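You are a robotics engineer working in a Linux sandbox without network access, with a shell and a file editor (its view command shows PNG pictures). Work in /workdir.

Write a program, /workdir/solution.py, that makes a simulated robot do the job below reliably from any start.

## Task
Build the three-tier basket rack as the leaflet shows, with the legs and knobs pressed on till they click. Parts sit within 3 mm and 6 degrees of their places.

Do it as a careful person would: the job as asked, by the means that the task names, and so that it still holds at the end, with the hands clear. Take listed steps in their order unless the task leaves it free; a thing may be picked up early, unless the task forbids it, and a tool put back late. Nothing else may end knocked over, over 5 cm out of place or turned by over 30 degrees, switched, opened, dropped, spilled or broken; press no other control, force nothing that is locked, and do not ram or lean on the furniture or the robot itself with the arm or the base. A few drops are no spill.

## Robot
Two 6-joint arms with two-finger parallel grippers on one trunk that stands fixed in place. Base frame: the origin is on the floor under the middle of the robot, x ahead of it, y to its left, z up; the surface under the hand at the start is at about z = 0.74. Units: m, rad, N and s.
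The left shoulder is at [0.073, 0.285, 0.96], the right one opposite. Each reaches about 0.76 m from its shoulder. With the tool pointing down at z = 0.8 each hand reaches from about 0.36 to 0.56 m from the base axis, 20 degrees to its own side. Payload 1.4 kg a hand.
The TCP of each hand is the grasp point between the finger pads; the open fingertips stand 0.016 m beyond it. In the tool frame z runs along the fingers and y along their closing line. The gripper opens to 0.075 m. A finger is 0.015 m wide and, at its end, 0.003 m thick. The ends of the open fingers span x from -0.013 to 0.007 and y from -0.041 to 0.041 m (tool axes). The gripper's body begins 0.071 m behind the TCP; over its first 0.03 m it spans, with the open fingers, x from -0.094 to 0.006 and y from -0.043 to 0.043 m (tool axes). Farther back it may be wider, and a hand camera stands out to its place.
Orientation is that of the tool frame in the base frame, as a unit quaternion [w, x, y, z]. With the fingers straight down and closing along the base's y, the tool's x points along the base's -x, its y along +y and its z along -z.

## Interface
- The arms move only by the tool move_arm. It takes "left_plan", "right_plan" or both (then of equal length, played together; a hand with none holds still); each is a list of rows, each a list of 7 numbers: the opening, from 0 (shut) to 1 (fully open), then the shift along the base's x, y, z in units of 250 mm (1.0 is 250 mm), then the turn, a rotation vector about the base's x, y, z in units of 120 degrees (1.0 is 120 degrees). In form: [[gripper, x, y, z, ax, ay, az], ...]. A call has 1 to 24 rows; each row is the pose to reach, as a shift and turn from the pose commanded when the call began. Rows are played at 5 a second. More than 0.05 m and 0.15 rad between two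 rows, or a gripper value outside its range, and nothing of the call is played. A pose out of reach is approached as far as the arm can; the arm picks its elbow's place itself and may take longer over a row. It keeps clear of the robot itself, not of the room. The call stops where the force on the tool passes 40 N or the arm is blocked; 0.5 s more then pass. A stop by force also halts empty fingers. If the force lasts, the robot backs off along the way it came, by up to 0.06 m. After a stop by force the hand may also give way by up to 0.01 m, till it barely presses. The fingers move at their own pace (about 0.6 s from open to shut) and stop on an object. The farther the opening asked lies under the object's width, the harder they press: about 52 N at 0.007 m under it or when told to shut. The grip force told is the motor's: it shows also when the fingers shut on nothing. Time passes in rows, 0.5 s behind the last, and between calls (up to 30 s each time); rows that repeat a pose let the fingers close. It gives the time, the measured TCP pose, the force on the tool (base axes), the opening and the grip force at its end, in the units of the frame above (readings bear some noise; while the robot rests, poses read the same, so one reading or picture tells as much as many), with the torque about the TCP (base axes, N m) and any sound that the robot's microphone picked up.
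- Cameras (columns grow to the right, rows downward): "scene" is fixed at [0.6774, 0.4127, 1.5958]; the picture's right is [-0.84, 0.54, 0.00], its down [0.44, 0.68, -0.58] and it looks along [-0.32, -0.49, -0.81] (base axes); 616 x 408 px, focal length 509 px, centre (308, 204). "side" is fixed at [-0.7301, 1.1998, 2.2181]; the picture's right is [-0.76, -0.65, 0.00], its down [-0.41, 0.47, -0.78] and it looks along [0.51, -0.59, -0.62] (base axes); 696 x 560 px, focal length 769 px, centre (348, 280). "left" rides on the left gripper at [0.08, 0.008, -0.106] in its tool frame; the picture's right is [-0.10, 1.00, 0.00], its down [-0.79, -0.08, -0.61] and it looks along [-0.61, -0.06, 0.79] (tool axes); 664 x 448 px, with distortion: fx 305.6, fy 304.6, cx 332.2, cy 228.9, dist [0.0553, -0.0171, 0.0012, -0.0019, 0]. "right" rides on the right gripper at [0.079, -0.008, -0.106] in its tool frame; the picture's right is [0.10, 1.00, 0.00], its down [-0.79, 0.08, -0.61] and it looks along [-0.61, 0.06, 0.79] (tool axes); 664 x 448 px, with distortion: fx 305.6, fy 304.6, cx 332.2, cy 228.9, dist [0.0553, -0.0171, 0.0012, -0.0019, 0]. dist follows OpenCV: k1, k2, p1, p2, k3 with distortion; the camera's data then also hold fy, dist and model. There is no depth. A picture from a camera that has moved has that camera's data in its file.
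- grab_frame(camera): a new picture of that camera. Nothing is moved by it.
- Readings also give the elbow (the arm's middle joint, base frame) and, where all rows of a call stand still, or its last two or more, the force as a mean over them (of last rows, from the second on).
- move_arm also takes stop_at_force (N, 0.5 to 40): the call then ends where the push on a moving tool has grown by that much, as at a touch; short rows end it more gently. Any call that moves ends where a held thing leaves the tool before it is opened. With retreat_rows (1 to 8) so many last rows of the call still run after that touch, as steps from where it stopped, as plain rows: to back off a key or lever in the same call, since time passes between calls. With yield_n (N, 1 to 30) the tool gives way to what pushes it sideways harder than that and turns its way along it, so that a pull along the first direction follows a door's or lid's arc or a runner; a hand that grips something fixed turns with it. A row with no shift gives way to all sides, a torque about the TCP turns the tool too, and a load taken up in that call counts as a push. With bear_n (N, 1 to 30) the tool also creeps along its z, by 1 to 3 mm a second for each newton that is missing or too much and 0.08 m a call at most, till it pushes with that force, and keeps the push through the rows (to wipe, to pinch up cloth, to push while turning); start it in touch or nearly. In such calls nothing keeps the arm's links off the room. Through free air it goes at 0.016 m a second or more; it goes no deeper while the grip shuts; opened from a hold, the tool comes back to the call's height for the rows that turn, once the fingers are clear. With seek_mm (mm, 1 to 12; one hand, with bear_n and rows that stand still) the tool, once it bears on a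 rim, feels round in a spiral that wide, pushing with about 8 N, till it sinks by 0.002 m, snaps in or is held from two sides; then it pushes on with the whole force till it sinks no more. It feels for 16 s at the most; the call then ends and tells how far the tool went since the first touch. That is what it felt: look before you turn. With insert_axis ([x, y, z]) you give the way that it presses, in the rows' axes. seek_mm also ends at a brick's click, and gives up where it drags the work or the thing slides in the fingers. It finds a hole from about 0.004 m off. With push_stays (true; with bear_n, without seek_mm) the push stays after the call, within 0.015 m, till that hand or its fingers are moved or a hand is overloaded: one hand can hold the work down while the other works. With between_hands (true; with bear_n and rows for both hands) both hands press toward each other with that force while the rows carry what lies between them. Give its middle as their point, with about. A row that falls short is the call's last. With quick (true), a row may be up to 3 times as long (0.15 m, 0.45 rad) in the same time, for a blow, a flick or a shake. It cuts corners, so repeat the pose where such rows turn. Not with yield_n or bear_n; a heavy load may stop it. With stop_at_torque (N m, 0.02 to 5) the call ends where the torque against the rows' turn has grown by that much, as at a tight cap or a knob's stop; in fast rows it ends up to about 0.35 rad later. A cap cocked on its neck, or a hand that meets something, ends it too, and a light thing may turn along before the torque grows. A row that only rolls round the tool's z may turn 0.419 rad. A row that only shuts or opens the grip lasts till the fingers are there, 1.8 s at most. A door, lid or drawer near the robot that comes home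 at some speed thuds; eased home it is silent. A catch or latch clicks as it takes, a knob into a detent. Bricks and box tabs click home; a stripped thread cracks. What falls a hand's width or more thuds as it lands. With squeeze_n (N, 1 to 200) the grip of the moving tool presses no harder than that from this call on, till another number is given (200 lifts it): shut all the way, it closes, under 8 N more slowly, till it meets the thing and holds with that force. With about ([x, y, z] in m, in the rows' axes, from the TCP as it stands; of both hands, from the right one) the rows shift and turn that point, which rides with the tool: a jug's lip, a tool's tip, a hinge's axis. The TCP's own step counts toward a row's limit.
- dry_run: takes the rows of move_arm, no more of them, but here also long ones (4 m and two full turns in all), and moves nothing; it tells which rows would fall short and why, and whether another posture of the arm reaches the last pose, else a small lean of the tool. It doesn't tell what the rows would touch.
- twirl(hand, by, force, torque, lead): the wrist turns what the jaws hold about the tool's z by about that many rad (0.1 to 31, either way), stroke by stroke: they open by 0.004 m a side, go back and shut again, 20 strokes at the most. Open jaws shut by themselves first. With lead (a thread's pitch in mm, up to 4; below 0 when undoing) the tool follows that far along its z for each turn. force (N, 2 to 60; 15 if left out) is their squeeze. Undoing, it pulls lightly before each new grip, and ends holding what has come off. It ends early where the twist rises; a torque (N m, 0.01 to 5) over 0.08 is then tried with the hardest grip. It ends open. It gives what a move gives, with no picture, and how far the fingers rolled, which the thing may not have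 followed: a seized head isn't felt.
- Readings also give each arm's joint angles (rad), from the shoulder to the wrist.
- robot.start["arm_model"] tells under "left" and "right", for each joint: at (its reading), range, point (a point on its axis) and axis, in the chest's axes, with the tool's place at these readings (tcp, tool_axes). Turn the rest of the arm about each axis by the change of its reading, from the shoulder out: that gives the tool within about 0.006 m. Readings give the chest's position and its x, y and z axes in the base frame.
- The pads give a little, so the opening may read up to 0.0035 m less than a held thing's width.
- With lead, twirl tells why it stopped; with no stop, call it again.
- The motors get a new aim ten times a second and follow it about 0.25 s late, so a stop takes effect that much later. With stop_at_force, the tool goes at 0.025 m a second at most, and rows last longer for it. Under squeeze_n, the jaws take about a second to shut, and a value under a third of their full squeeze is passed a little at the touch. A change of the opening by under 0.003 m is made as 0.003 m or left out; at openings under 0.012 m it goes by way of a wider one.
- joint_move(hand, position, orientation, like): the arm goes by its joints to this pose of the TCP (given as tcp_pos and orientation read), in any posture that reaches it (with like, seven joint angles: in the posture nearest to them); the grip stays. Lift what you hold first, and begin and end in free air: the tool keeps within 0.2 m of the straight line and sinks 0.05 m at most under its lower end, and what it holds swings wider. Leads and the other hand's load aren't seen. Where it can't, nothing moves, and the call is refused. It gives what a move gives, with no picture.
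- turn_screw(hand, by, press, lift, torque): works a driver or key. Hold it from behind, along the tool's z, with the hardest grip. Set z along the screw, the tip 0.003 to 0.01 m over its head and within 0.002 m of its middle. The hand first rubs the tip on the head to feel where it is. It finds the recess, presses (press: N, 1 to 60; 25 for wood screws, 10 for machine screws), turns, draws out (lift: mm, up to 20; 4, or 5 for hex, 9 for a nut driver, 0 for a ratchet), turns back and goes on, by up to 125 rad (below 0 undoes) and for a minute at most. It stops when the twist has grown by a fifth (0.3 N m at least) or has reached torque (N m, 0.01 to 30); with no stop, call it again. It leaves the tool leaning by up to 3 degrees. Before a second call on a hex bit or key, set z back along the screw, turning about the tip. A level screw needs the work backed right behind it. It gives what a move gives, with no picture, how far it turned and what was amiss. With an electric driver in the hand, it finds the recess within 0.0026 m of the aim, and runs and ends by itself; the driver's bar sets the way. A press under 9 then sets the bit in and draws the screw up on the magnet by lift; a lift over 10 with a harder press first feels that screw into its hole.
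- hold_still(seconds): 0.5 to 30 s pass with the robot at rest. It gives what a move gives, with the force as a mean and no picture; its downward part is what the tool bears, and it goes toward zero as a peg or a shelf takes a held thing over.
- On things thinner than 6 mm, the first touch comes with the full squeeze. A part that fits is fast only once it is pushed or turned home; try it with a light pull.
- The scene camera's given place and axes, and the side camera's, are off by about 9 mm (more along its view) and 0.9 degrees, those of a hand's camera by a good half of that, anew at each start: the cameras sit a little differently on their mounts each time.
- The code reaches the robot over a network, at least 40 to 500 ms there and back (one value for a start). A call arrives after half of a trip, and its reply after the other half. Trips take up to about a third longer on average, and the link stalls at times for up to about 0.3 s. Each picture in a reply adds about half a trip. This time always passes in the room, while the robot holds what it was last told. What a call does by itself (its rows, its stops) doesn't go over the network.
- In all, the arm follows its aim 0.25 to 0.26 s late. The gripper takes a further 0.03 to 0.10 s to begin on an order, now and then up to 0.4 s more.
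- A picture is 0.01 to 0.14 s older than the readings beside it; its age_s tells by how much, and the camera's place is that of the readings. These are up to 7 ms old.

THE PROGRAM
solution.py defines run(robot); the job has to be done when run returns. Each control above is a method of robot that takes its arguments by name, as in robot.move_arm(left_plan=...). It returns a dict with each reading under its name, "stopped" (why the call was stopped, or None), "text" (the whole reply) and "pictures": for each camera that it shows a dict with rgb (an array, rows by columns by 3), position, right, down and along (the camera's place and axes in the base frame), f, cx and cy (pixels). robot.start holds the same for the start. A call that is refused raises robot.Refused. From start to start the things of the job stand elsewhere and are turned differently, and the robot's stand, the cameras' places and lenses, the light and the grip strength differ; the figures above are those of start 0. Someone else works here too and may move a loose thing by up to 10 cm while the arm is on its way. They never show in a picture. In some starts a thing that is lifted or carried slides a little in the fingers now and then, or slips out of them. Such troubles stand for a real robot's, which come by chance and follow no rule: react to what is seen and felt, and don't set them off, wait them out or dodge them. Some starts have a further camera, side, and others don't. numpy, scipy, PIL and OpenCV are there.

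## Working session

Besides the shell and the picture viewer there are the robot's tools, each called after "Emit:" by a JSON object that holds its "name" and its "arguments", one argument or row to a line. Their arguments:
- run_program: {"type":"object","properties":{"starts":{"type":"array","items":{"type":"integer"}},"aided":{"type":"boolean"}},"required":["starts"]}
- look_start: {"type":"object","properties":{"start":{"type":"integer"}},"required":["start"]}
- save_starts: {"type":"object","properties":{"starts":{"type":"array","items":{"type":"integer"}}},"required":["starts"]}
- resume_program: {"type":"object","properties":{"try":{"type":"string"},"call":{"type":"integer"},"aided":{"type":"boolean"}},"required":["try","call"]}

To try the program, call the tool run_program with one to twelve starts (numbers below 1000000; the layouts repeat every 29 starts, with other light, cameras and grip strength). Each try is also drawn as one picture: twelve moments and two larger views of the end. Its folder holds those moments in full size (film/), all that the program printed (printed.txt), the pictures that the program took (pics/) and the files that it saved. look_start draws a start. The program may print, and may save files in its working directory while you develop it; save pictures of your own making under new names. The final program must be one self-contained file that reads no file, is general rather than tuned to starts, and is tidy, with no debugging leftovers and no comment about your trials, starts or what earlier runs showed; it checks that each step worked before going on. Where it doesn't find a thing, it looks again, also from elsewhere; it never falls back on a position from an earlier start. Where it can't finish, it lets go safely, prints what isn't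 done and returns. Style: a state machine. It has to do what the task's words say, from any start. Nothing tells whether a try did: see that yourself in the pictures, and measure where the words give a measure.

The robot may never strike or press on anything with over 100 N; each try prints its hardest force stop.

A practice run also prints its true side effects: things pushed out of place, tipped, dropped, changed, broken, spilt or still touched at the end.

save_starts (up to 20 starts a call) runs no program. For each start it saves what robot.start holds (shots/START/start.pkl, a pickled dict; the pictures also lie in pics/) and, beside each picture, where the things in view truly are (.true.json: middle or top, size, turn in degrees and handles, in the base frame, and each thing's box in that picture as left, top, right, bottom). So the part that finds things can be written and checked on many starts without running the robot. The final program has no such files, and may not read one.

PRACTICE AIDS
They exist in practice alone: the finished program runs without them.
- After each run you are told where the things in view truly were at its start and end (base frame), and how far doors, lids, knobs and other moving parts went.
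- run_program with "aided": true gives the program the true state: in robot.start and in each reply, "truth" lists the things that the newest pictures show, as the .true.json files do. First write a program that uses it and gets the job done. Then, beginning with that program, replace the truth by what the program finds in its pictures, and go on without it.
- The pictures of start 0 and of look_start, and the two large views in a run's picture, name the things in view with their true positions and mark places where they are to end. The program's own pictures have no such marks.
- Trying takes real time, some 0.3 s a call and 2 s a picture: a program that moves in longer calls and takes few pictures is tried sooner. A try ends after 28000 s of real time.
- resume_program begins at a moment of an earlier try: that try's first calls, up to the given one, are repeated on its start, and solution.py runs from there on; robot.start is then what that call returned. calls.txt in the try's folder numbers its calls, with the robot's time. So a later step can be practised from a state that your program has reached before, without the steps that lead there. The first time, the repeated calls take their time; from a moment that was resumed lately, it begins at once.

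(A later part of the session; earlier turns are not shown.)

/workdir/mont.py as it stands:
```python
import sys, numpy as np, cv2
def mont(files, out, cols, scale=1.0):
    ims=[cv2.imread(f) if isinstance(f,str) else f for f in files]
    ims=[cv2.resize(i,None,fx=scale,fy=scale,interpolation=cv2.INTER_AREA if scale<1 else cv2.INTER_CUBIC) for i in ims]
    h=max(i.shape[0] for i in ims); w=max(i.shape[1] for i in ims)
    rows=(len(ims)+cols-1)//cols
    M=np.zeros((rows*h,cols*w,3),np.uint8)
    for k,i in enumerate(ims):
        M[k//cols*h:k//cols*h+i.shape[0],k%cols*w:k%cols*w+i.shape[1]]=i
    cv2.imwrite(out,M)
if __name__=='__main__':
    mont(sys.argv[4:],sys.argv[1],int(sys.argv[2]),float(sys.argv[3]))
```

```bash
cd /workdir; cat src/l_hands.py
```

```text
# ---------------------------------------------------------------- the rack

PITCH = 101.2 * MM
STUD = 12 * MM
HOVER = 20 * MM
PRESSES = (19, 23, 27, 31)


class Seat(Node):
    """Where a part is to go. Over the last `depth` of its way down it slides on to what is there. A cup is brought
    in sideways, along its seat's y, till it leans on the wall."""

    def __init__(self, kind, colour, place, parent=None, depth=0.0):
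        super().__init__(place, parent)
        self.kind, self.colour, self.depth = kind, colour, depth
        self.ghost = Part(kind, colour, np.eye(4), self)
        self.part = None
        self.rise = depth + HOVER * (1.5 if kind is BASKET and parent else 1)
        self.clicks = parent is not None and kind in (LEG, KNOB)
        self.sideways = EY * (parent is not None and kind is CUP)

    def takes(self, part):
        return (self.kind, self.colour) == (part.kind, part.colour)

    def over(self, height, short=0.0):
        return raised(self.world() @ pose(-short * self.sideways), height)


def leaflet():
    """The leaflet's steps, each a list of seats. The first seat is the rack's site on the bench."""
    steps, basket = [], None
    for colour, post in zip(TIERS, [(LEG, "white"), (LEG, "white"), (KNOB, "black")]):
        basket = Seat(BASKET, colour, pose(PITCH * EZ), basket, STUD if basket else 0.0)
        steps += [[basket], [Seat(DIVIDER, "white", flat_pose(0, 0, FLOOR, 90 * DEG), basket, 36 * MM)],
                  [Seat(*post, pose(point), basket, STUD) for point in POSTS]]
    return steps + [[Seat(CUP, "blue", flat_pose(end * 113 * MM, 0, 0, end * 90 * DEG), basket, 16 * MM) for end in (-1, 1)]]


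# ---------------------------------------------------------------- what the hands do

ARM_PLAY = np.array([1.5 * MM] * 3 + [0.3 * DEG] * 3)
PINCH_PLAY = np.array([3 * MM, 0.4 * MM, 3 * MM, 0.7 * DEG, 4 * DEG, 0.7 * DEG])
EDGE_ON_PLAY = PINCH_PLAY * [0.001, 1, 0.001, 1, 0.001, 1]
SLIDES = lattice((9, 0.75), 0, (9, 1.5), 0, (15, 1.875), 0)
WIDE_SLIDES = lattice((24, 1.5), 0, (24, 3), 0, (60, 3.75), 0)
SHIFTS = lattice((9, 1), (9, 1), (9, 1.5), 0, 0, 0)
SKIDS = lattice((24, 1.5), (24, 1.5), 0, 0, 0, (6, 1.5))


def lift_of(part):
    return 0.03 if part.world()[2, 3] > TABLE + 4 * MM and part.kind in (DIVIDER, BASKET, CUP) else 0.02


def size_of(way):
    """The length of a nudge, a degree counting about as much as a millimetre."""
    return np.linalg.norm(way * [1, 1, 1, 0.05, 0.05, 0.05])


class Hands:
    def __init__(self, rig, world, planner, mover, scout):
        self.rig, self.world, self.planner, self.mover, self.scout = rig, world, planner, mover, scout

    def take(self, stance):
        """Look at a part from close by, grip it and lift it."""
        arm, grasp, part = stance.arm, stance.grasp, stance.at
        arm.trim = np.eye(4)
        for _ in range(3):
            before = stance.tool
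            self.mover.travel(arm, arm.angles(backed(before, STANDOFF)), grasp.opening, shake=0.75)
            self.scout.focus(arm, part)
            place = part.kind.nearest_spin(part.world(), stance.place)
            stances = self.planner.stances(arm, [grasp], place[None], lift_of(part), [part])
            if not stances:
                raise Trouble(f"there is no room to grip the {part.kind.name} that way")
            stance = stances[0]
            log("restance", gap(stance.tool, before) * S6)
            if size_of(gap(stance.tool, before)) < 8 * MM:
                break
        lift = lift_of(part)
        self.close(arm, part, grasp, stance.place)
        self.mover.glide(arm, raised(arm.node.place, lift))
        arm.trim = np.eye(4)
        arm.update()
        if part.kind is BASKET:
            self.find_held(self.rig.look(arm), arm)

    def rake(self, stroke):
        """Look at a part from close by, rake it nearer and look for it again."""
        arm, part = stroke.arm, stroke.at
        arm.trim = np.eye(4)
        self.rig.grip(arm, 0.0)
        self.mover.travel(arm, stroke.sweep[1], shake=0.75)
        self.scout.focus(arm, part, 0.4)
        strokes = self.planner.strokes(arm, part, [part])
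        if not strokes:
            raise Trouble(f"there is no room to rake the {part.kind.name} nearer")
        stroke = min(strokes, key=lambda new: new.cost + 30 * size_of(gap(new.tool, stroke.tool)))
        self.mover.travel(arm, stroke.sweep[1], shake=0.75)
        self.scout.forget(part)
        self.mover.glide(arm, *stroke.tools[1:3], step=4 * MM)
        log("raked", gap(arm.node.place, stroke.tools[2]) * S6, arm.force)
        self.mover.glide(arm, stroke.tools[3], shake=0.75)
        self.scout.observe(self.rig.look(arm))

    def close(self, arm, part, grasp, place):
        """Move in and shut the fingers on a part that is at this pose."""
        self.mover.glide(arm, backed(place @ grasp.tool, 0.025), place @ grasp.tool, shake=0.625)
        log("at grasp", gap(arm.node.place, place @ grasp.tool) * S6)
        self.rig.grip(arm, 0.0)
        log("closed", arm.width * 1e3, grasp.width * 1e3)
        if not max(grasp.width - 4.5 * MM, MM) < arm.width < grasp.width + 2 * MM:
            self.rig.grip(arm, grasp.opening)
            self.mover.glide(arm, backed(arm.node.place, STANDOFF))
            raise Trouble(f"the fingers didn't get the {part.kind.name}")
        self.world.remove(part)
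        self.world.parts.append(part)
        part.credit(1.0)
        off = gap(inv(arm.node.place) @ place @ grasp.tool, np.eye(4))
        arm.pinch.place = nudge(np.eye(4), off * [1, 0, 1, 0, 1, 0])
        part.place, part.parent = inv(grasp.tool), arm.pinch
        arm.held, arm.grasp = part, grasp

    def hand_over(self, give, receive):
        """One hand holds the part out, and the other takes it."""
        giver, taker, part = give.arm, receive.arm, give.arm.held
        self.mover.travel(giver, give.q, shake=0.75)
        self.sight(giver)
        taker.trim = np.eye(4)
        place = part.kind.nearest_spin(part.world(), receive.place)
        self.mover.travel(taker, taker.angles(backed(place @ receive.grasp.tool, STANDOFF)), receive.grasp.opening, shake=0.75)
        view = self.rig.look(taker)
        before = giver.node.place  # DEV
        seen = locate(view, [part], {giver.node: 1.5 * ARM_PLAY}, self.world.bodies() + giver.gripper(), (SHIFTS, 3))
        log("  pass fit", gap(giver.node.place, before) * S6, f"shown {seen.shown:.2f} score {seen.score:.2f} edges {seen.edges:.2f}")
        show(view, [part], giver.gripper())
        if seen.edges < MADE_OUT or seen.shown < 0.3:
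            raise Trouble(f"the {taker.side} hand can't make out the {part.kind.name}")
        giver.trim = giver.node.place @ inv(giver.tool(giver.q))
        self.close(taker, part, receive.grasp, part.kind.nearest_spin(part.world(), receive.place))
        self.let_go(giver)
        self.mover.park(giver)

    def let_go(self, arm):
        """Open the fingers and draw them back."""
        arm.held, arm.sag = None, SAG
        self.rig.grip(arm, arm.grasp.opening)
        self.mover.glide(arm, backed(arm.node.place, STANDOFF))

    def holding(self, arm):
        """The stance of an arm with the grasp that it turns out to have."""
        part = arm.held
        arm.grasp = Grasp(inv(arm.pinch.place @ part.place), arm.grasp.width, 0)
        arm.pinch.place, part.place = np.eye(4), inv(arm.grasp.tool)
        stance = Stance(arm, arm.grasp, part.world(), arm.q, 0)
        stance.at = part
        return stance

    def find_held(self, view, arm, across=False):
        """Find how the part lies in the fingers, and return the play it was given, or None if it can't be made out.
        A hand sees its own divider only edge-on."""
        part, play, searches = arm.held, PINCH_PLAY, (SLIDES, WIDE_SLIDES)
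        if part.kind is BASKET:
            searches = (3, 30) + searches
        elif part.kind is DIVIDER and not across:
            play, searches = EDGE_ON_PLAY, (3,)
        before = arm.pinch.place  # DEV
        seen = locate(view, [part], {arm.pinch: play}, self.world.bodies() + arm.fingers() * across, searches)
        log("  held", part.kind.name, "ACROSS" * across, f"shown {seen.shown:.2f} score {seen.score:.2f} edges {seen.edges:.2f}", gap(arm.pinch.place, before) * S6)
        if size_of(gap(arm.pinch.place, np.eye(4))) > 9 * MM:
            show(view, [part], self.world.bodies())
            raise Trouble(f"the {part.kind.name} has slid in the fingers")
        return play if seen.edges > MADE_OUT or part.kind is DIVIDER else None

    def look_across(self, arm, seat):
        """Have the other hand look at the face of a divider that is held over its seat."""
        view = self.scout.face(arm.other, arm.held, arm.held.world()[:3, 1])
        self.mover.park(arm.other)
        others = self.world.bodies() + arm.fingers()
        if view and (seen := locate(view, [seat.parent.part], {view: 2 * ARM_PLAY}, others, (12, 3, SKIDS))).edges > MADE_OUT:
            log("  across rack", seen.shown, seen.edges)
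            self.find_held(view, arm, True)
            show(view, [arm.held, seat.parent.part], others)

    def find_rack(self, view, arm, basket):
        """Find where the hand is by a basket of the rack. Returns the play of what was moved, and the parts to see."""
        free = {basket.chain()[-1]: loose(3 * MM, 2 * DEG, 0.01 * MM, 0.01 * DEG), arm.node: ARM_PLAY}
        free.setdefault(basket, loose(0.5 * MM, 0.3 * DEG, 0.5 * MM, 0.3 * DEG))
        parts = sorted((part for part in self.world.parts if part.built and basket in part.chain()),
                       key=lambda part: part is not basket.part)
        priors = [node.place for node in free]  # DEV
        seen = locate(view, parts[:1], free, self.world.bodies(), (12, 3, 30, SKIDS))
        log("  rack", f"shown {seen.shown:.2f} score {seen.score:.2f} edges {seen.edges:.2f}", [gap(n.place, p) * S6 for n, p in zip(free, priors)])
        if seen.edges < MADE_OUT:
            show(view, parts, self.world.bodies())
            raise Lost(f"the {basket.colour} basket isn't where it was")
        return free, parts

    def sight(self, arm, seat=None, held=True):
        """Find in a picture how the part lies in the fingers, and where the hand is by the basket that has the seat."""
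        view = self.rig.look(arm)
        if held and (play := self.find_held(view, arm)) is None:
            show(view, [arm.held], self.world.bodies())
            raise Trouble(f"the {arm.held.kind.name} in the fingers can't be made out")
        free, bodies = self.find_rack(view, arm, seat.parent) if seat else ({}, [])
        if held:
            free[arm.pinch], bodies = play, [arm.held] + bodies
        Fit([view], free, bodies, self.world.bodies(), reach=3)
        arm.trim = arm.node.place @ inv(arm.tool(arm.q))
        show(view, bodies, self.world.bodies())

    def tool_for(self, arm, place):
        """The tool's pose that has the held part at a pose that looks like this one."""
        return arm.held.kind.nearest_spin(place, arm.held.world()) @ inv(arm.pinch.place @ arm.held.place)

    def miss(self, arm, place):
        return gap(arm.held.world(), arm.held.kind.nearest_spin(place, arm.held.world()))

    def hover(self, stance):
        """Carry the part to just over its seat."""
        arm, seat = stance.arm, stance.at
        place = seat.kind.nearest_spin(seat.over(seat.rise, 12 * MM), stance.place)
        self.mover.travel(arm, arm.angles(place @ inv(arm.pinch.place @ arm.held.place)), shake=1.0)
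        if seat.kind is BASKET and not arm.adrift:
            arm.sag = np.clip(arm.q - arm.aim, -0.06, 0.06)

    def lay(self, stance):
        """Set the held part down on the bench."""
        arm, part, seat = stance.arm, stance.arm.held, stance.at
        self.hover(stance)
        self.find_held(self.rig.look(arm), arm)
        self.mover.glide(arm, self.tool_for(arm, seat.over(4 * MM)))
        self.mover.glide(arm, self.tool_for(arm, seat.over(-1.5 * MM)), shake=0.5, step=3 * MM)
        log("laid", self.miss(arm, seat.world()) * S6)
        if self.miss(arm, seat.world())[2] > 7 * MM:
            self.withdraw(arm, seat)
            raise Trouble(f"something lies under the {part.kind.name}")
        part.place, part.parent = part.kind.level(part.world(), part.kind.nearest_spin(seat.world(), part.world())), None
        self.let_go(arm)
        self.scout.focus(arm, part)

    def peek(self, arm, seat):
        """Look past a held basket, from wherever nearby most of the rack's top shows."""
        view, centre = self.rig.look(arm), self.tool_for(arm, seat.over(seat.rise))
        others, here, options = self.world.bodies(), arm.node.place, []
        below = [part for part in self.world.parts if part.built and seat.parent in part.chain()]
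        for shift in np.vstack([ring(0, 0, 0, radius, 12) for radius in (0.04, 0.06, 0.08, 0.1)]):
            q, slack = arm.solve(inv(arm.trim) @ pose(shift) @ centre)
            if slack > 0.05 and self.world.room(*arm.balls(spaced([arm.q, q], 0.03), arm.width, arm.load()))[1:].min() > 6 * MM:
                arm.node.place = pose(shift) @ centre
                count = sum(len(view.outline(part, others)[0]) for part in below)
                options.append((min(count, 550) - 2500 * np.linalg.norm(shift), arm.node.place))
        arm.node.place = here
        log("peek", max([round(count) for count, _ in options] + [-999]))
        self.mover.glide(arm, max(options, key=lambda option: option[0], default=(0, centre))[1], shake=1.0)
        self.sight(arm, seat)
        self.mover.glide(arm, self.tool_for(arm, seat.over(seat.rise - 5 * MM)))

    def align(self, arm, seat, dither):
        """Bring the part to just over where it starts to slide on."""
        for _ in range(3):
            self.mover.glide(arm, self.tool_for(arm, dither @ seat.over(seat.depth + 4 * MM, 5 * MM)), shake=1.0)
            sag = np.clip(arm.q - arm.aim, -0.06, 0.06)
            self.sight(arm, None if seat.kind is BASKET else seat)
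            miss = self.miss(arm, dither @ seat.over(seat.depth + 4 * MM, 5 * MM))
            log("aligned", miss * S6)
            if size_of(miss * [1, 1, 0.3, 0.5, 0.5, 1]) < 1.1 * MM:
                break
            arm.sag = (arm.sag + sag) / 2

    def enter(self, arm, seat, dither):
        """Lower the part gently, wiggle it if it sticks, and say whether it went on."""
        tools = [self.tool_for(arm, dither @ seat.over(height, -2 * MM)) for height in (seat.depth + 3 * MM, seat.depth - 6 * MM, 0)]
        self.mover.glide(arm, *tools, step=2.5 * MM if seat.depth < 0.02 else 4 * MM)
        log("down", self.miss(arm, seat.world()) * S6, arm.force)
        point = (arm.node.place[:3, 3] + seat.world()[:3, 3]) / 2 if seat.kind is BASKET else seat.world()[:3, 3]
        self.rig.push(arm, arm.angles(tools[-1]), point, -3.5 * EZ, shake=0.7)
        log("nudged", self.miss(arm, seat.world()) * S6, arm.force)
        stuck = self.miss(arm, seat.world())[2]
        if stuck > 7 * MM:
            for way in 4.5 * MM * self.bearings(arm, seat):
                self.rig.push(arm, arm.angles(pose(way + (stuck - 6 * MM) * EZ) @ tools[-1]), point, -EZ, shake=0.7)
                log("wiggled", self.miss(arm, seat.world()) * S6, arm.force)
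                if self.miss(arm, seat.world())[2] < stuck - 3 * MM:
                    self.rig.push(arm, arm.angles(tools[-1]), point, -3.5 * EZ, shake=0.7)
                    break
        self.sight(arm, None if seat.kind is BASKET else seat, held=not seat.clicks and seat.kind is not DIVIDER)
        miss = self.miss(arm, seat.world())
        log("seen", miss * S6)
        return (np.linalg.norm(miss[:3] * ([0.6, 0.6, 1] if seat.clicks else 1)) < 6 * MM
                and np.linalg.norm(miss[3:]) < (2.5 if seat.kind is BASKET else 7) * DEG)

    @staticmethod
    def bearings(arm, seat):
        """Four level directions; the first two lie along the camera's line of sight, where it judges worst."""
        along = unit((seat.world()[:3, 3] - apply(arm.node.place, CAMERA)) * [1, 1, 0])
        return np.array([-along, along, cross(along, EZ), cross(EZ, along)])

    def slide_on(self, arm, seat):
        """Try till the part goes on, each time a little aside of the last."""
        clicks = self.rig.clicks
        for attempt, way in enumerate([np.zeros(3)] * (2 if seat.kind is DIVIDER else 1) + list(self.bearings(arm, seat))):
            self.sight(arm, None if seat.kind is BASKET else seat)
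            if seat.kind is BASKET:
                self.peek(arm, seat)
            elif seat.kind is DIVIDER and attempt % 2:
                self.look_across(arm, seat)
            self.align(arm, seat, pose(2.5 * MM * way))
            if self.enter(arm, seat, pose(2.5 * MM * way)) or seat.clicks and self.rig.clicks > clicks:
                return
            self.withdraw(arm, seat)
        raise Trouble(f"the {seat.kind.name} won't go on")

    def withdraw(self, arm, seat):
        height = seat.rise - max(self.miss(arm, seat.world())[2], 0)
        if height > 3 * MM:
            self.mover.glide(arm, raised(arm.node.place, height), shake=0.75)

    def press(self, arm, seat, clicks):
        """Press harder and harder till the part clicks. The push leans toward the rack's middle, lest the rack tip."""
        point, site = seat.world()[:3, 3], seat.chain()[-1].world()[:3, 3]
        way = unit(unit((site - point) * [1, 1, 0]) * 0.1 - EZ)
        q = arm.angles(raised(arm.node.place, -self.miss(arm, seat.world())[2]))
        for force in PRESSES:
            self.rig.push(arm, q, point, force * way)
            log("pressed", force, self.rig.clicks - clicks, self.miss(arm, seat.world()) * S6)
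            if self.rig.clicks > clicks:
                return
        raise Trouble(f"the {seat.kind.name} doesn't click")

    def mate(self, stance):
        """Slide the held part on to its seat, press it home if it is to click, and let go."""
        arm, part, seat = stance.arm, stance.arm.held, stance.at
        self.hover(stance)
        clicks = self.rig.clicks
        try:
            self.slide_on(arm, seat)
            if seat.clicks:
                self.press(arm, seat, clicks)
        except Trouble:
            if not (seat.clicks and self.rig.clicks > clicks):
                if arm.held:
                    self.withdraw(arm, seat)
                raise
        part.place, part.parent = seat.kind.nearest_spin(seat.world(), part.world()), None
        arm.held = None

    def check(self, arm, part, seat):
        """Whether a picture shows the part on its seat; None if it doesn't show the part."""
        view, others = self.rig.look(arm), self.world.bodies()
        free, bodies = ({}, []) if seat.kind is BASKET else self.find_rack(view, arm, seat.parent)
        part.place = seat.kind.nearest_spin(seat.world(), part.place)
        play = loose(2 * MM, 2 * DEG, 2 * MM, 2 * DEG)
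        seen = locate(view, [part], {part: play}, others, (3, SHIFTS) + (30,) * (part.colour != "white"))
        Fit([view], {part: play, **free}, [part] + bodies, others, reach=3)
        miss = gap(part.place, seat.kind.nearest_spin(seat.world(), part.place))
        log("CHECK", part.kind.name, f"shown {seen.shown:.2f} score {seen.score:.2f} edges {seen.edges:.2f}", miss * S6)
        show(view, [part] + bodies, others)
        if seen.edges > MADE_OUT:
            return bool(np.abs(miss[:3]).max() < 4 * MM and np.abs(miss[3:]).max() < (2 if seat.kind is BASKET else 5) * DEG)
        return None
```

```bash
cd /workdir; cat src/k_scout.py; cat lg.sh
```

```text
# ---------------------------------------------------------------- looking for the parts

SURE = 0.2


def overlap(first, second):
    """Whether two parts can't both be where they seem to be."""
    depth = -first.shape.distance(apply(inv(first.world()) @ second.world(), second.kind.skin)).min()
    return depth > 2.5 * MM or first.kind is second.kind and np.linalg.norm(first.middle() - second.middle()) < 0.4 * first.shape.radius


class Scout:
    """Keeps the world's list of parts true to the pictures."""

    def __init__(self, rig, world, mover):
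        self.rig, self.world, self.mover = rig, world, mover
        self.spots = CELLS[3:-6:2, 4:-4:2, 0].reshape(-1, 3)
        self.unseen = np.where(self.spots[:, 1] < 0.42, 1.0, 0.2)

    def of(self, kind, colour):
        """The parts of a kind, the surest first."""
        return sorted((part for part in self.world.bodies() if part.kind is kind and part.colour == colour),
                      key=lambda part: -part.trust())

    def sure(self, kind, colour):
        """The parts of a kind that the pictures bear out well and that have bench round them, as many as the kit has."""
        return [part for part in self.of(kind, colour) if part.trust() >= SURE and (
            part.parent or self.world.bare(ring(*part.middle(), part.shape.radius + 0.015)).mean() > 0.35)][:KIT[kind, colour]]

    def missing(self):
        return [sort for sort, count in KIT.items() if len(self.sure(*sort)) < count]

    def observe(self, view, fitted=None):
        """Follow, drop and add loose parts by what a picture shows; one may have been fitted to it already."""
        doubts = []
        for part in [part for part in self.world.parts if part.parent is None and not part.built and part is not fitted]:
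            seen = self.follow(view, part)
            seen.score -= UNUSUAL * part.kind.tipped(part.place)
            if seen.shown > 0.5 and seen.score < 0.8:
                doubts.append((part, seen))
        lacking = self.missing()
        for (kind, colour), count in KIT.items():
            doubted = [(part, seen) for part, seen in doubts if part.kind is kind and part.colour == colour]
            if not doubted and ((kind, colour) not in lacking or kind is DIVIDER and (HOLDER, "wood") in lacking):
                continue
            known = [body for part in self.world.parts if all(part is not d for d, _ in doubted)
                     for body in [part] + part.contents]
            for new in find(view, kind, colour, known):
                old = next((d for d in doubted if overlap(d[0], new)), None)
                if old:
                    doubted.remove(old)
                    if new.score > old[1].score + 0.03:
                        old[0].place = new.place
                    old[0].credit(new.score)
                elif self.plausible(new):
                    new.credit(new.score)
                    self.world.parts.append(new)
            for part, seen in doubted:
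                if seen.score < 0.45:
                    self.world.remove(part)
            for extra in self.of(kind, colour)[count + (count > 1):]:
                self.world.remove(extra)
        self.world.carve(view)

    def follow(self, view, part):
        """Fit a known part to a picture, and keep the fit if it is good and from about as near as the last."""
        others, before = self.world.bodies(), part.place
        seen = Evidence(view, part, others)
        if seen.shown < 0.12:
            return seen
        seen = settle(view, part, others, {part: loose(0.004, 0.08)}, (7, 3))
        distance = np.linalg.norm(part.middle() - view.world()[:3, 3]) / max(seen.shown, 0.1) ** 0.5
        moved = np.linalg.norm(part.place[:3, 3] - before[:3, 3]) > 0.01 * (1 + distance)
        if (seen.score > 0.6 or seen.edges > 0.75) and (distance < 1.3 * part.distance or moved and seen.score > 0.8):
            part.place, part.distance = part.kind.level(part.place, before), distance
        else:
            part.place = before
        if seen.shown > 0.5 and seen.score >= 0.8:
            part.credit(seen.score)
        return seen

    def plausible(self, part):
        """Whether a new part lies on the bench, about within reach and clear of the others."""
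        return (apply(part.place, part.kind.skin)[:, 0].min() > BENCH_LOW[0] - 0.01
                and min(np.linalg.norm((part.middle() - arm.foot)[:2]) for arm in self.rig.arms) < 0.71 + part.shape.radius
                and not any(overlap(body, part) for body in self.world.standing()))

    def viewpoint(self, arm, points, weights, count=300, heights=(0.88, 1.02), normal=EZ):
        """Angles from which a hand's camera sees much of these points, nearby, from above and about along a normal."""
        centre = points[RANDOM.choice(len(points), count, p=weights / weights.sum())]
        azimuth = np.arctan2(centre[:, 1] - arm.foot[1], centre[:, 0] - arm.foot[0])
        tilt, swing, roll = RANDOM.uniform([-15, -35, -90], [45, 35, 90], (count, 3)).T * DEG
        axes = turns(azimuth, 2) @ turns(math.pi - tilt, 1) @ turns(swing, 0) @ turns(roll, 2)
        sight = axes @ unit(np.array([-0.3, 0, 1]))
        drop = RANDOM.uniform(*heights, count) + 0.1 - centre[:, 2]
        eyes = centre + sight * (drop / np.minimum(sight[:, 2], -0.3))[:, None] + RANDOM.normal(0, 0.02, (count, 3))
        tools = poses(eyes - axes @ CAMERA, axes)
        q, slack = arm.solve(tools)
        ok = (slack > 0.1) & (sight[:, 2] < -0.6) & (np.abs(sight @ normal) > 0.55)
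        if ok.any():
            other = arm.other.balls(arm.other.q if arm.other.held else arm.other.parking, OPEN, arm.other.load())
            ok[ok] = self.world.room(*arm.balls(q[ok], OPEN), other=other) > 0.03
        gains = []
        for camera in tools[ok] @ arm.mount:
            seen = apply(inv(camera), points)
            x, y = (seen[:, :2] / np.maximum(seen[:, 2:], 1e-3)).T
            shown = (np.abs(x) < 0.95) & (y > -0.66) & (y < 0.12)
            gains.append((weights * shown / np.maximum(np.linalg.norm(seen, axis=1), 0.3) ** 2).sum())
        return [q[ok][k] for k in np.argsort(gains)[::-1][:4]]

    def visit(self, arm, viewpoints):
        """A picture from the first of these viewpoints that the arm can get to, fixed in the base frame."""
        arm.trim = np.eye(4)
        for q in viewpoints:
            if self.mover.reach(arm, q, OPEN, shake=0.75):
                view = self.rig.look(arm)
                view.attach(None)
                return view
        return None

    def note(self, view):
        """Mark the spots of the bench that a picture showed well."""
        pixels, ok = view.shown(apply(inv(view.world()), self.spots))
        eye = view.world()[:3, 3]
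        ok &= np.linalg.norm(self.spots - eye, axis=1) < 0.5
        for body in self.world.standing():
            into = inv(body.world())
            ok[ok] = np.isinf(body.shape.hit(apply(into, eye), (self.spots[ok] - eye) @ into[:3, :3].T))
        self.unseen[ok] *= 0.1

    def survey(self):
        """Look at the baskets from both hands to learn the arms' faults, and find the parts in these pictures."""
        self.world.carve(self.rig.overlook("scene"))
        for arm in self.rig.arms[::-1]:
            self.mover.park(arm)
        fixed = [self.rig.overlook(camera) for camera in ("scene", "side") if camera in self.rig.robot.start["pictures"]]
        wide = loose(0.02, 0.2, 0.012, 0.05)
        for view in fixed:
            self.world.carve(view)
        rough = [part for colour in TIERS for part in find(fixed[0], BASKET, colour, [], BASKET.rests[:1], wide)[:1]]
        corners = np.array([apply(part.place, corner) for part in rough for corner in POSTS]).reshape(-1, 3)
        shots, sightings, unknown = [], [], np.where(self.world.clean(self.spots), 0.4, 1.5)
        for arm in self.rig.arms:
            count, weights = 0, np.where(np.linalg.norm(corners - arm.foot, axis=1) < 0.78, 25.0, 0.1)
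            for _ in range(8):
                near = np.linalg.norm(self.spots - arm.foot, axis=1) < 0.7
                view = self.visit(arm, self.viewpoint(arm, np.vstack([self.spots, corners]),
                                                      np.append(self.unseen * near * unknown + 1e-3, weights), 120))
                if view:
                    shots.append((arm, arm.q, view))
                    self.note(view)
                    weights[view.shown(apply(inv(view.place), corners))[1]] *= 0.7
                    found = self.sightings(arm, view, wide)
                    sightings += found
                    count += bool(found)
                if count == 4:
                    break
        if not sightings:
            raise Trouble("no basket can be seen")
        for colour, place in calibrate(self.rig.arms, sightings).items():
            self.world.parts.append(Part(BASKET, colour, place))
            self.world.parts[-1].credit(1.0)
        self.world.unknown[:], self.world.cleanness[:] = True, 0
        for camera, view in zip(list(self.rig.cameras), fixed):
            Fit([view], {view: [0.012] * 3 + [0.02] * 3}, self.world.parts, reach=20)
            self.rig.cameras[camera] = view.place
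        for arm, q, view in shots:
            view.place = arm.tool(q) @ arm.mount
            self.observe(view)
        for view in fixed:
            self.world.carve(view)
        for arm in self.rig.arms:
            arm.update()

    @staticmethod
    def sightings(arm, view, free):
        found = []
        for colour in TIERS:
            for part in find(view, BASKET, colour, [], BASKET.rests[:1], free, 0.76)[:1]:
                fit = Fit([view], {part: 2 * free}, [part], reach=3)
                turn = np.kron(np.eye(2), arm.node.place[:3, :3].T)
                found.append((arm, arm.q, colour, inv(arm.node.place) @ part.place, turn @ fit.spread(part) @ turn.T))
        return found

    def focus(self, arm, part, least=0.6):
        """Find a part anew from close by, and by it how high the hand is."""
        whole, view = part.parent if isinstance(part.parent, Part) else part, self.rig.look(arm)
        free = {whole: loose(4 * MM, 4 * DEG, 0.01 * MM, 0.01 * DEG), arm.node: loose(0.01 * MM, 0.01 * DEG, 3 * MM, 0.5 * DEG)}
        priors = whole.place, arm.node.place
        seen = settle(view, whole, self.world.bodies(), free, (7, 3, NUDGES, 20, 30))
        log("focus", part.kind.name, f"shown {seen.shown:.2f} score {seen.score:.2f} edges {seen.edges:.2f}", gap(whole.place, priors[0]) * S6, gap(arm.node.place, priors[1]) * S6)
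        show(view, [whole] + whole.contents, self.world.bodies())
        if max(seen.score, seen.edges) < least:
            whole.place, arm.node.place = priors
            self.observe(view)
            self.doubt(whole)
            raise Trouble(f"the {whole.kind.name} can't be made out where it was")
        whole.place, whole.distance = whole.kind.level(whole.place, priors[0]), 0.2
        arm.trim = arm.node.place @ inv(arm.tool(arm.q))
        self.observe(view, whole if seen.score > 0.75 or whole.kind is not CUP else None)
        if part is not whole and (seen := Evidence(view, part, self.world.bodies())).score < least and seen.edges < 0.8:
            raise Trouble(f"the {part.kind.name} can't be made out in its holder")

    def doubt(self, part):
        """Have the next search look for a part again, first where it was."""
        part.credits = 0.0
        self.unseen += 30 * np.exp(-(np.linalg.norm((self.spots - part.middle())[:, :2], axis=1) / 0.1) ** 2)

    def forget(self, part):
        self.doubt(part)
        self.world.remove(part)

    def face(self, arm, body, normal=EZ):
        """A picture of a body from some place over it."""
        points = apply(body.world(), body.kind.skin)
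        heights = points[:, 2].max() + np.array([0.02, 0.15])
        return self.visit(arm, self.viewpoint(arm, points, np.ones(len(points)), 800, heights, normal))

    def refind(self, seat):
        """Find the rack anew by the basket on this seat, its top one."""
        site, free = seat.chain()[-1], [arm for arm in self.rig.arms if not arm.held]
        for attempt in range(5):
            view = self.face(free[attempt % len(free)], seat.part) if attempt else self.rig.overlook("scene")
            found = view and find(view, BASKET, seat.colour, [], BASKET.rests[:1], least=0.62, level=seat.world()[2, 3])
            if found:
                shift = BASKET.nearest_spin(found[0].place, seat.world()) @ inv(seat.world())
                log("refound", attempt, found[0].score, gap(shift @ site.place, site.place) * S6)
                site.place = BASKET.level(shift @ site.place, site.place)
                return
        raise Trouble("the rack can't be found")

    def search(self):
        """Take one more picture of where the bench has been seen least."""
        unknown = np.where(self.world.clean(self.spots), 0.2, 1)
        wants = [self.unseen * unknown * (np.linalg.norm(self.spots - arm.foot, axis=1) < 0.76) for arm in self.rig.arms]
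        arm, weights = max(zip(self.rig.arms, wants), key=lambda pair: pair[1].sum() * RANDOM.uniform(0.5, 1))
        view = self.visit(arm, self.viewpoint(arm, self.spots, weights + 1e-9))
        if view:
            self.observe(view)
            self.note(view)
        self.unseen *= 0.9
        self.unseen += 0.002
#!/bin/bash
# lg.sh RUN [from-call] [to-call]
awk -v a=${2:-0} -v b=${3:-99999} '{n=substr($1,2)+0} n>=a && n<=b' runs/$1*/log.txt | grep -v "  sag \|STATE \|blocking \[\]" | sed 's/array//g; s/  */ /g; s/\[ /[/g; s/ [0-9]*c\]/]/' | cut -c1-${W:-190}
```

```bash
cd /workdir; W=170 ./lg.sh 026_start7 55 112
```

```text
[55 134s] closed 2.2 3.0
[57 135s] held basket shown 0.47 score 0.95 edges 0.95 [-0.37 0.03 -0.04 0.12 0.11 0.02]
[59 138s] held basket shown 0.47 score 0.95 edges 0.93 [0. 0.05 -0.02 0.15 0.01 0.02]
[61 142s] laid [2.51 0.24 1.14 0.05 -0.38 -0.06]
[64 145s] focus basket shown 0.76 score 0.95 edges 0.94 [0.01 0.1 0. 0. -0. 0.03] [-0. -0. -0.92 -0.07 0.12 -0. ]
[64 145s] PLAN white divider r c0.4 at[317. -370. 784.] tilt9 -> SEAT r c0.3 at[469. -76. 782.] tilt9 grasp [2. 0. 36.] [-0.16 0. -0.99]
[66 150s] focus divider shown 0.70 score 0.94 edges 0.88 [-0.57 -2.02 -0. -0. 0. 0.03] [0. 0. 0.61 0.11 -0.18 0. ]
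[66 150s] restance [-0.57 -2.02 0. 0. 0. 0.03]
[67 154s] at grasp [-0.34 0.79 0.91 0.18 -0.18 0.1 ]
[68 155s] closed 2.2 3.0
[69 156s] SPOILT [-3.38 0. -1.83 0. 6.29 0. ]
[72 163s] held divider shown 0.45 score 0.73 edges 0.75 [-0. -0.15 0. -0.12 -0. -0.2 ]
[72 163s] rack shown 0.75 score 0.95 edges 0.92 [([-0.2 , -0.28, 0. , 0. , -0. , 0.02]), ([0.05, 0.07, -0.73, 0. , 0.11, -0. ])]
[74 166s] held divider shown 0.45 score 0.72 edges 0.75 [-0. -0.01 0. -0.03 -0. 0.01]
[74 166s] rack shown 0.81 score 0.94 edges 0.92 [([0.37, -0.43, 0. , -0. , 0. , -0.2 ]), ([-0.09, 0.11, -0.23, 0.05, -0.1 , 0. ])]
[74 166s] aligned [0.28 0.47 -0.23 0.13 -0.12 0.18]
[75 170s] down [0.01 0.83 17.17 0.14 -0.23 0.18] [0.5 1.2 9.5]
[76 172s] nudged [0.16 1.23 16.73 0.49 -0.32 0.23] [-1.9 -0.5 5.4]
[77 175s] wiggled [-0.57 1.28 17.41 0.76 -0.65 0.16] [-0.3 -0.6 2.7]
[78 177s] wiggled [3.53 1.72 16.76 0.36 0.12 0.1 ] [1.7 1.5 2.5]
[79 180s] wiggled [2.72 0.97 17.42 0.96 -0.41 0.19] [0.2 0.7 1.7]
[80 182s] wiggled [1.76 3.03 16.69 0.15 -0.34 0.18] [0.4 -1.7 1.7]
[81 182s] rack shown 0.83 score 0.93 edges 0.90 [([0.73, 2.22, 0. , 0. , -0. , -0.21]), ([-0.18, -0.55, -0.13, -0.1 , 0.61, 0. ])]
[81 182s] seen [0.46 0.2 16.5 0.04 0.3 0.38]
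[83 186s] held divider shown 0.45 score 0.66 edges 0.67 [0. 0.02 0. 0. 0. 0.02]
[83 186s] rack shown 0.68 score 0.06 edges 0.26 [([0., 0., 0., 0., 0., 0.]), ([0., 0., 0., 0., 0., 0.])]
[84 188s] PRINT the green basket isn't where it was
[87 193s] refound 0 0.8899070029037067 [-0.5 -1.75 0. -0. 0. 0.18]
[87 193s] PLAN white divider r c0.0 at[298. -341. 1070.] tilt12 -> SEAT r c0.1 at[466. -76. 780.] tilt15 grasp [5. -1. 34.] [-0.26 0. -0.97]
[89 199s] held divider shown 0.45 score 0.73 edges 0.75 [0. -0.01 0. 0.02 -0. -0.02]
[89 199s] rack shown 0.76 score 0.95 edges 0.91 [([0.14, 0.04, -0. , -0. , 0. , 0.06]), ([-0.04, -0.01, 0.09, 0.04, -0.59, -0. ])]
[91 202s] held divider shown 0.45 score 0.71 edges 0.73 [-0. -0.01 0. -0.02 -0. 0.02]
[91 202s] rack shown 0.82 score 0.93 edges 0.90 [([0.24, -0.69, -0. , -0. , -0. , -0.09]), ([-0.06, 0.17, 0.19, 0.08, 0.03, 0. ])]
[91 202s] aligned [-0.81 0.21 -0.14 -0.12 0.24 0.3 ]
[92 205s] down [0.74 0.7 17.68 0.2 -0.29 -0.01] [0.2 1.3 8.2]
[93 208s] nudged [0.3 1.88 17.1 0.31 -0.41 0.13] [-1.5 -0.9 4.9]
[94 210s] wiggled [-0.09 1.82 17.76 0.55 -0.62 0.17] [-1.9 -0.6 1.6]
[95 213s] wiggled [3.61 3.21 17.57 0.39 -0.05 0.14] [6.1 3.6 2. ]
[96 215s] wiggled [3.67 1.71 17.77 1.15 -0.69 0.03] [2.1 1.2 1.8]
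[97 218s] wiggled [2.35 4.08 17.42 0.32 -0.52 0.13] [-0.8 -0.4 2.6]
[98 218s] rack shown 0.83 score 0.93 edges 0.89 [([1.12, 3.09, 0. , 0. , -0. , -0.31]), ([-0.28, -0.77, -0.57, -0.1 , 0.63, 0. ])]
[98 218s] seen [0.55 0.16 16.78 0.21 0.14 0.44]
[100 221s] held divider shown 0.45 score 0.66 edges 0.67 [0. 0.01 0. -0. -0. 0. ]
[100 221s] rack shown 0.73 score 0.03 edges 0.18 [([0., 0., 0., 0., 0., 0.]), ([0., 0., 0., 0., 0., 0.])]
[101 224s] PRINT the green basket isn't where it was
[104 228s] refound 0 0.9126833186323731 [3.93 0.65 0. -0. 0. 0.35]
[104 228s] PLAN white divider r c0.0 at[298. -341. 1070.] tilt12 -> SEAT r c0.1 at[472. -73. 780.] tilt15 grasp [5. -1. 34.] [-0.26 0. -0.97]
[106 234s] held divider shown 0.45 score 0.72 edges 0.74 [0. -0.01 0. 0.01 -0. -0.01]
[106 234s] rack shown 0.76 score 0.94 edges 0.90 [([-0.14, -0.06, -0. , -0. , 0. , 0.23]), ([0.03, 0.02, 0.36, 0.17, -0.57, -0.01])]
[108 237s] held divider shown 0.45 score 0.73 edges 0.76 [0. 0. 0. -0.02 -0. 0.01]
[108 237s] rack shown 0.82 score 0.93 edges 0.90 [([0.41, -0.4 , -0. , 0. , -0. , -0.17]), ([-0.1 , 0.1 , 0.13, -0.11, 0.01, 0. ])]
[108 237s] aligned [-0.77 0.5 -0.49 -0.03 -0.01 0.32]
[109 240s] down [1.01 -0.03 18.02 0.29 -0.45 -0.09] [0.1 -0.6 7.4]
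[110 243s] nudged [0.27 1.49 16.49 0.47 -0.2 0.16] [-1.8 -0.3 5.5]
[111 246s] wiggled [-0.2 1.15 17.39 0.73 -0.64 0.21] [1.5 0.6 1.3]
[112 248s] wiggled [2.4 2.44 16.41 0.22 0.12 0.13] [-0.5 -1.4 1.9]
```

```bash
cd /workdir; cat dv.py; ls runs/026_start7/dev | head -80 | tr '\n' ' '
```

```text
import pickle,glob,time,os,sys
for f in sorted(glob.glob('/workdir/src/[a-w]_*.py'))+['/workdir/src/z_dev.py']: exec(compile(open(f).read(),f,'exec'))
sys.path.insert(0,'/workdir')
from mont import mont
def rundir(r): return sorted(glob.glob(f'/workdir/runs/{r}*'),key=len)[0]
def replies(r):
    out={}
    with open(rundir(r)+'/dev/replies.pk','rb') as f:
        while True:
            try: n,name,kw,rep=pickle.load(f)
            except EOFError: return out
            out[n]=(name,kw,rep)
class Replay:
    def __init__(s,r):
        s.rep=replies(r); s.start=pickle.load(open(rundir(r)+'/dev/start.pk','rb')); s.Refused=Exception
    def __getattr__(s,name):
        def call(**kw):
            if DEV['calls'] not in s.rep: raise SystemExit('replay over')
            n,k,rep=s.rep[DEV['calls']]
            if n!=name or (name=='grab_frame' and k!=kw): raise SystemExit(f'replay diverged at {DEV["calls"]}: {n} vs {name}')
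            return dict(rep,pictures={c:dict(p,rgb=cv2.imdecode(p['rgb'],1)) for c,p in rep['pictures'].items()})
        return call
def load(r,call,name='*'):
    os.makedirs('/workdir/tmp/d',exist_ok=True)
    f=sorted(glob.glob(rundir(r)+f'/dev/s{call:04d}_{name}.pk'),key=os.path.getmtime)[0]
    return restore(f,Recorder(Replay(r)))
def scatter(pts,xr,yr,title='',size=(330,230)):
    im=np.full((size[1],size[0],3),255,np.uint8); P=lambda x,y:(int((x-xr[0])/(xr[1]-xr[0])*size[0]),int((yr[1]-y)/(yr[1]-yr[0])*size[1]))
    for y in np.linspace(*yr,7)[1:-1]: cv2.line(im,P(xr[0],y),P(xr[1],y),(225,225,225),1); cv2.putText(im,f'{y:.3g}',P(xr[0],y),0,.35,(0,0,0),1)
    for x in np.linspace(*xr,5)[1:-1]: cv2.putText(im,f'{x:.2g}',(P(x,0)[0],size[1]-3),0,.35,(0,0,0),1)
    C=dict(r=(0,0,255),b=(255,0,0),g=(0,160,0),y=(0,200,220),k=(0,0,0))
    for x,y,c,m in pts: cv2.drawMarker(im,P(x,y),C[c],cv2.MARKER_DIAMOND if m else cv2.MARKER_TILTED_CROSS,6,1)
    cv2.putText(im,title,(40,12),0,.4,(0,0,0),1); cv2.rectangle(im,(0,0),(size[0]-1,size[1]-1),(0,0,0),1); return im
def pic(r,call,R={}):
    if r not in R: R.clear(); R[r]=replies(r)
    return cv2.imdecode(list(R[r][call][2]['pictures'].values())[0]['rgb'],1)[...,::-1].copy()
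def topmap(job,extra=(),k=5):
    W=job.world; h=np.logical_and.accumulate(W.unknown,2).sum(2)
    im=np.full(h.shape+(3,),255,np.uint8); im[W.cleanness<=0]=(200,230,255); im[h>0]=np.stack([200-h*9]*3,-1)[h>0]
    im=cv2.resize(im[::-1,::-1],None,fx=k,fy=k,interpolation=cv2.INTER_NEAREST)
    P=lambda p:np.stack([(BENCH_HIGH[1]-p[...,1])/CELL*k+k/2,(BENCH_HIGH[0]-p[...,0])/CELL*k+k/2],-1).astype(np.int32)
    C=dict(green=(0,160,0),yellow=(0,200,230),red=(0,0,220),blue=(255,0,0),white=(255,0,255),black=(0,0,0),wood=(40,90,150))
    for b in W.bodies(): cv2.polylines(im,[cv2.convexHull(P(apply(b.world(),b.shape.corners)))],True,C[b.colour],1)
    cv2.polylines(im,[cv2.convexHull(P(apply(job.foreman.site.world(),BASKET.shape.corners)))],True,(255,255,0),1)
    for a in W.arms: cv2.circle(im,tuple(int(v) for v in P(a.foot)),int(.6/CELL*k),(200,200,0),1)
    cv2.line(im,tuple(int(v) for v in P(np.array([W.near,1]))),tuple(int(v) for v in P(np.array([W.near,-1]))),(0,128,0),1)
    for p in extra: cv2.circle(im,tuple(int(v) for v in P(np.asarray(p))),2,(0,0,255),-1)
    return im
import re
def events(pat,runs):
    out=[]
    for d in sorted(glob.glob(f'/workdir/runs/{runs}')):
        for l in open(d+'/log.txt'):
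            if re.search(pat,l): out.append((os.path.basename(d),int(l[1:].split()[0]),l.strip()))
    return out
_RC={}
class CachedReplay(Replay):
    def __init__(s,r):
        if r not in _RC: _RC.clear(); _RC[r]=Replay(r)
        s.__dict__.update(_RC[r].__dict__)
def rerun(r,call,quiet=True):
    """run again the state that was active at this call; returns job, last view, exception"""
    fs=[f for f in sorted(glob.glob(rundir(r)+'/dev/s[0-9]*.pk'),key=lambda f:(os.path.basename(f)[:5],os.path.getmtime(f))) if int(os.path.basename(f)[1:5])<call]
    job,state=restore(fs[-1],Recorder(CachedReplay(r))); views=[]; look=job.rig.look
    def spy(arm):
        v=look(arm); v.fixed=v.world(); views.append(v); return v
    job.rig.look=spy; import io; DEV['log']=io.StringIO() if quiet else None; err=None
    try: state()
    except (Trouble,SystemExit) as e: err=e
    job.text=DEV['log'].getvalue() if quiet else ''; DEV['log']=None
    return job,views,err
def crop(v,bodies,centre,others=(),half=60,size=200,text=''):
    u=v.project(apply(inv(v.world()),centre)); s=size/2/half
    M=np.array([[s,0,size/2-s*u[0]],[0,s,size/2-s*u[1]]]); im=cv2.warpAffine(v.rgb[...,::-1].astype(np.uint8),M,(size,size),flags=cv2.INTER_CUBIC)
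    for b in bodies:
        for p in v.outline(b,list(others))[1][::2]: cv2.circle(im,tuple(int(x*16) for x in M@[*p,1]),9,(255,0,255),-1,cv2.LINE_AA,4)
    cv2.putText(im,text,(2,11),0,.38,(0,0,255),1,cv2.LINE_AA); return im
def sheet(ims,cols=6,path='/workdir/tmp/a.png'):
    ims=list(ims)+[np.zeros_like(ims[0])]*(-len(ims)%cols)
    cv2.imwrite(path,np.vstack([np.hstack(ims[k:k+cols]) for k in range(0,len(ims),cols)]))
replies.pk s0000_survey.pk s0023_decide.pk s0023_search.pk s0025_decide.pk s0025_search.pk s0028_decide.pk s0028_search.pk s0031_decide.pk s0031_search.pk s0034_decide.pk s0034_search.pk s0037_decide.pk s0037_search.pk s0039_decide.pk s0039_search.pk s0042_decide.pk s0042_search.pk s0045_decide.pk s0045_search.pk s0048_decide.pk s0048_search.pk s0050_decide.pk s0050_take.pk s0057_put.pk s0064_decide.pk s0064_take.pk s0069_put.pk s0084_recover.pk s0087_decide.pk s0087_put.pk s0101_recover.pk s0104_decide.pk s0104_put.pk s0118_recover.pk s0121_decide.pk s0121_put.pk s0135_recover.pk s0138_decide.pk s0138_put.pk s0154_recover.pk s0157_decide.pk s0157_put.pk s0175_recover.pk s0178_decide.pk s0178_put.pk s0209_check.pk start.pk v0053_1.jpg v0064_2.jpg v0066_3.jpg v0072_4.jpg v0074_5.jpg v0081_6.jpg v0083_7.jpg v0089_8.jpg v0091_9.jpg v0098_10.jpg v0100_11.jpg v0106_12.jpg v0108_13.jpg v0115_14.jpg v0117_15.jpg v0123_16.jpg v0125_17.jpg v0132_18.jpg v0134_19.jpg v0140_20.jpg v0142_21.jpg v0144_22.jpg v0151_23.jpg v0153_24.jpg v0159_25.jpg v0161_26.jpg v0163_27.jpg v0165_28.jpg v0172_29.jpg v0174_30.jpg v0180_31.jpg v0182_32.jpg 
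```

```bash
cd /workdir; python3 -c "
import cv2,numpy as np
ims=[cv2.imread(f'runs/026_start7/dev/{n}.jpg') for n in ['v0074_5','v0081_6','v0083_7','v0100_11']]
cv2.imwrite('tmp/a.png',np.vstack([np.hstack(ims[:2]),np.hstack(ims[2:])]))"
```

```text
(no output)
```

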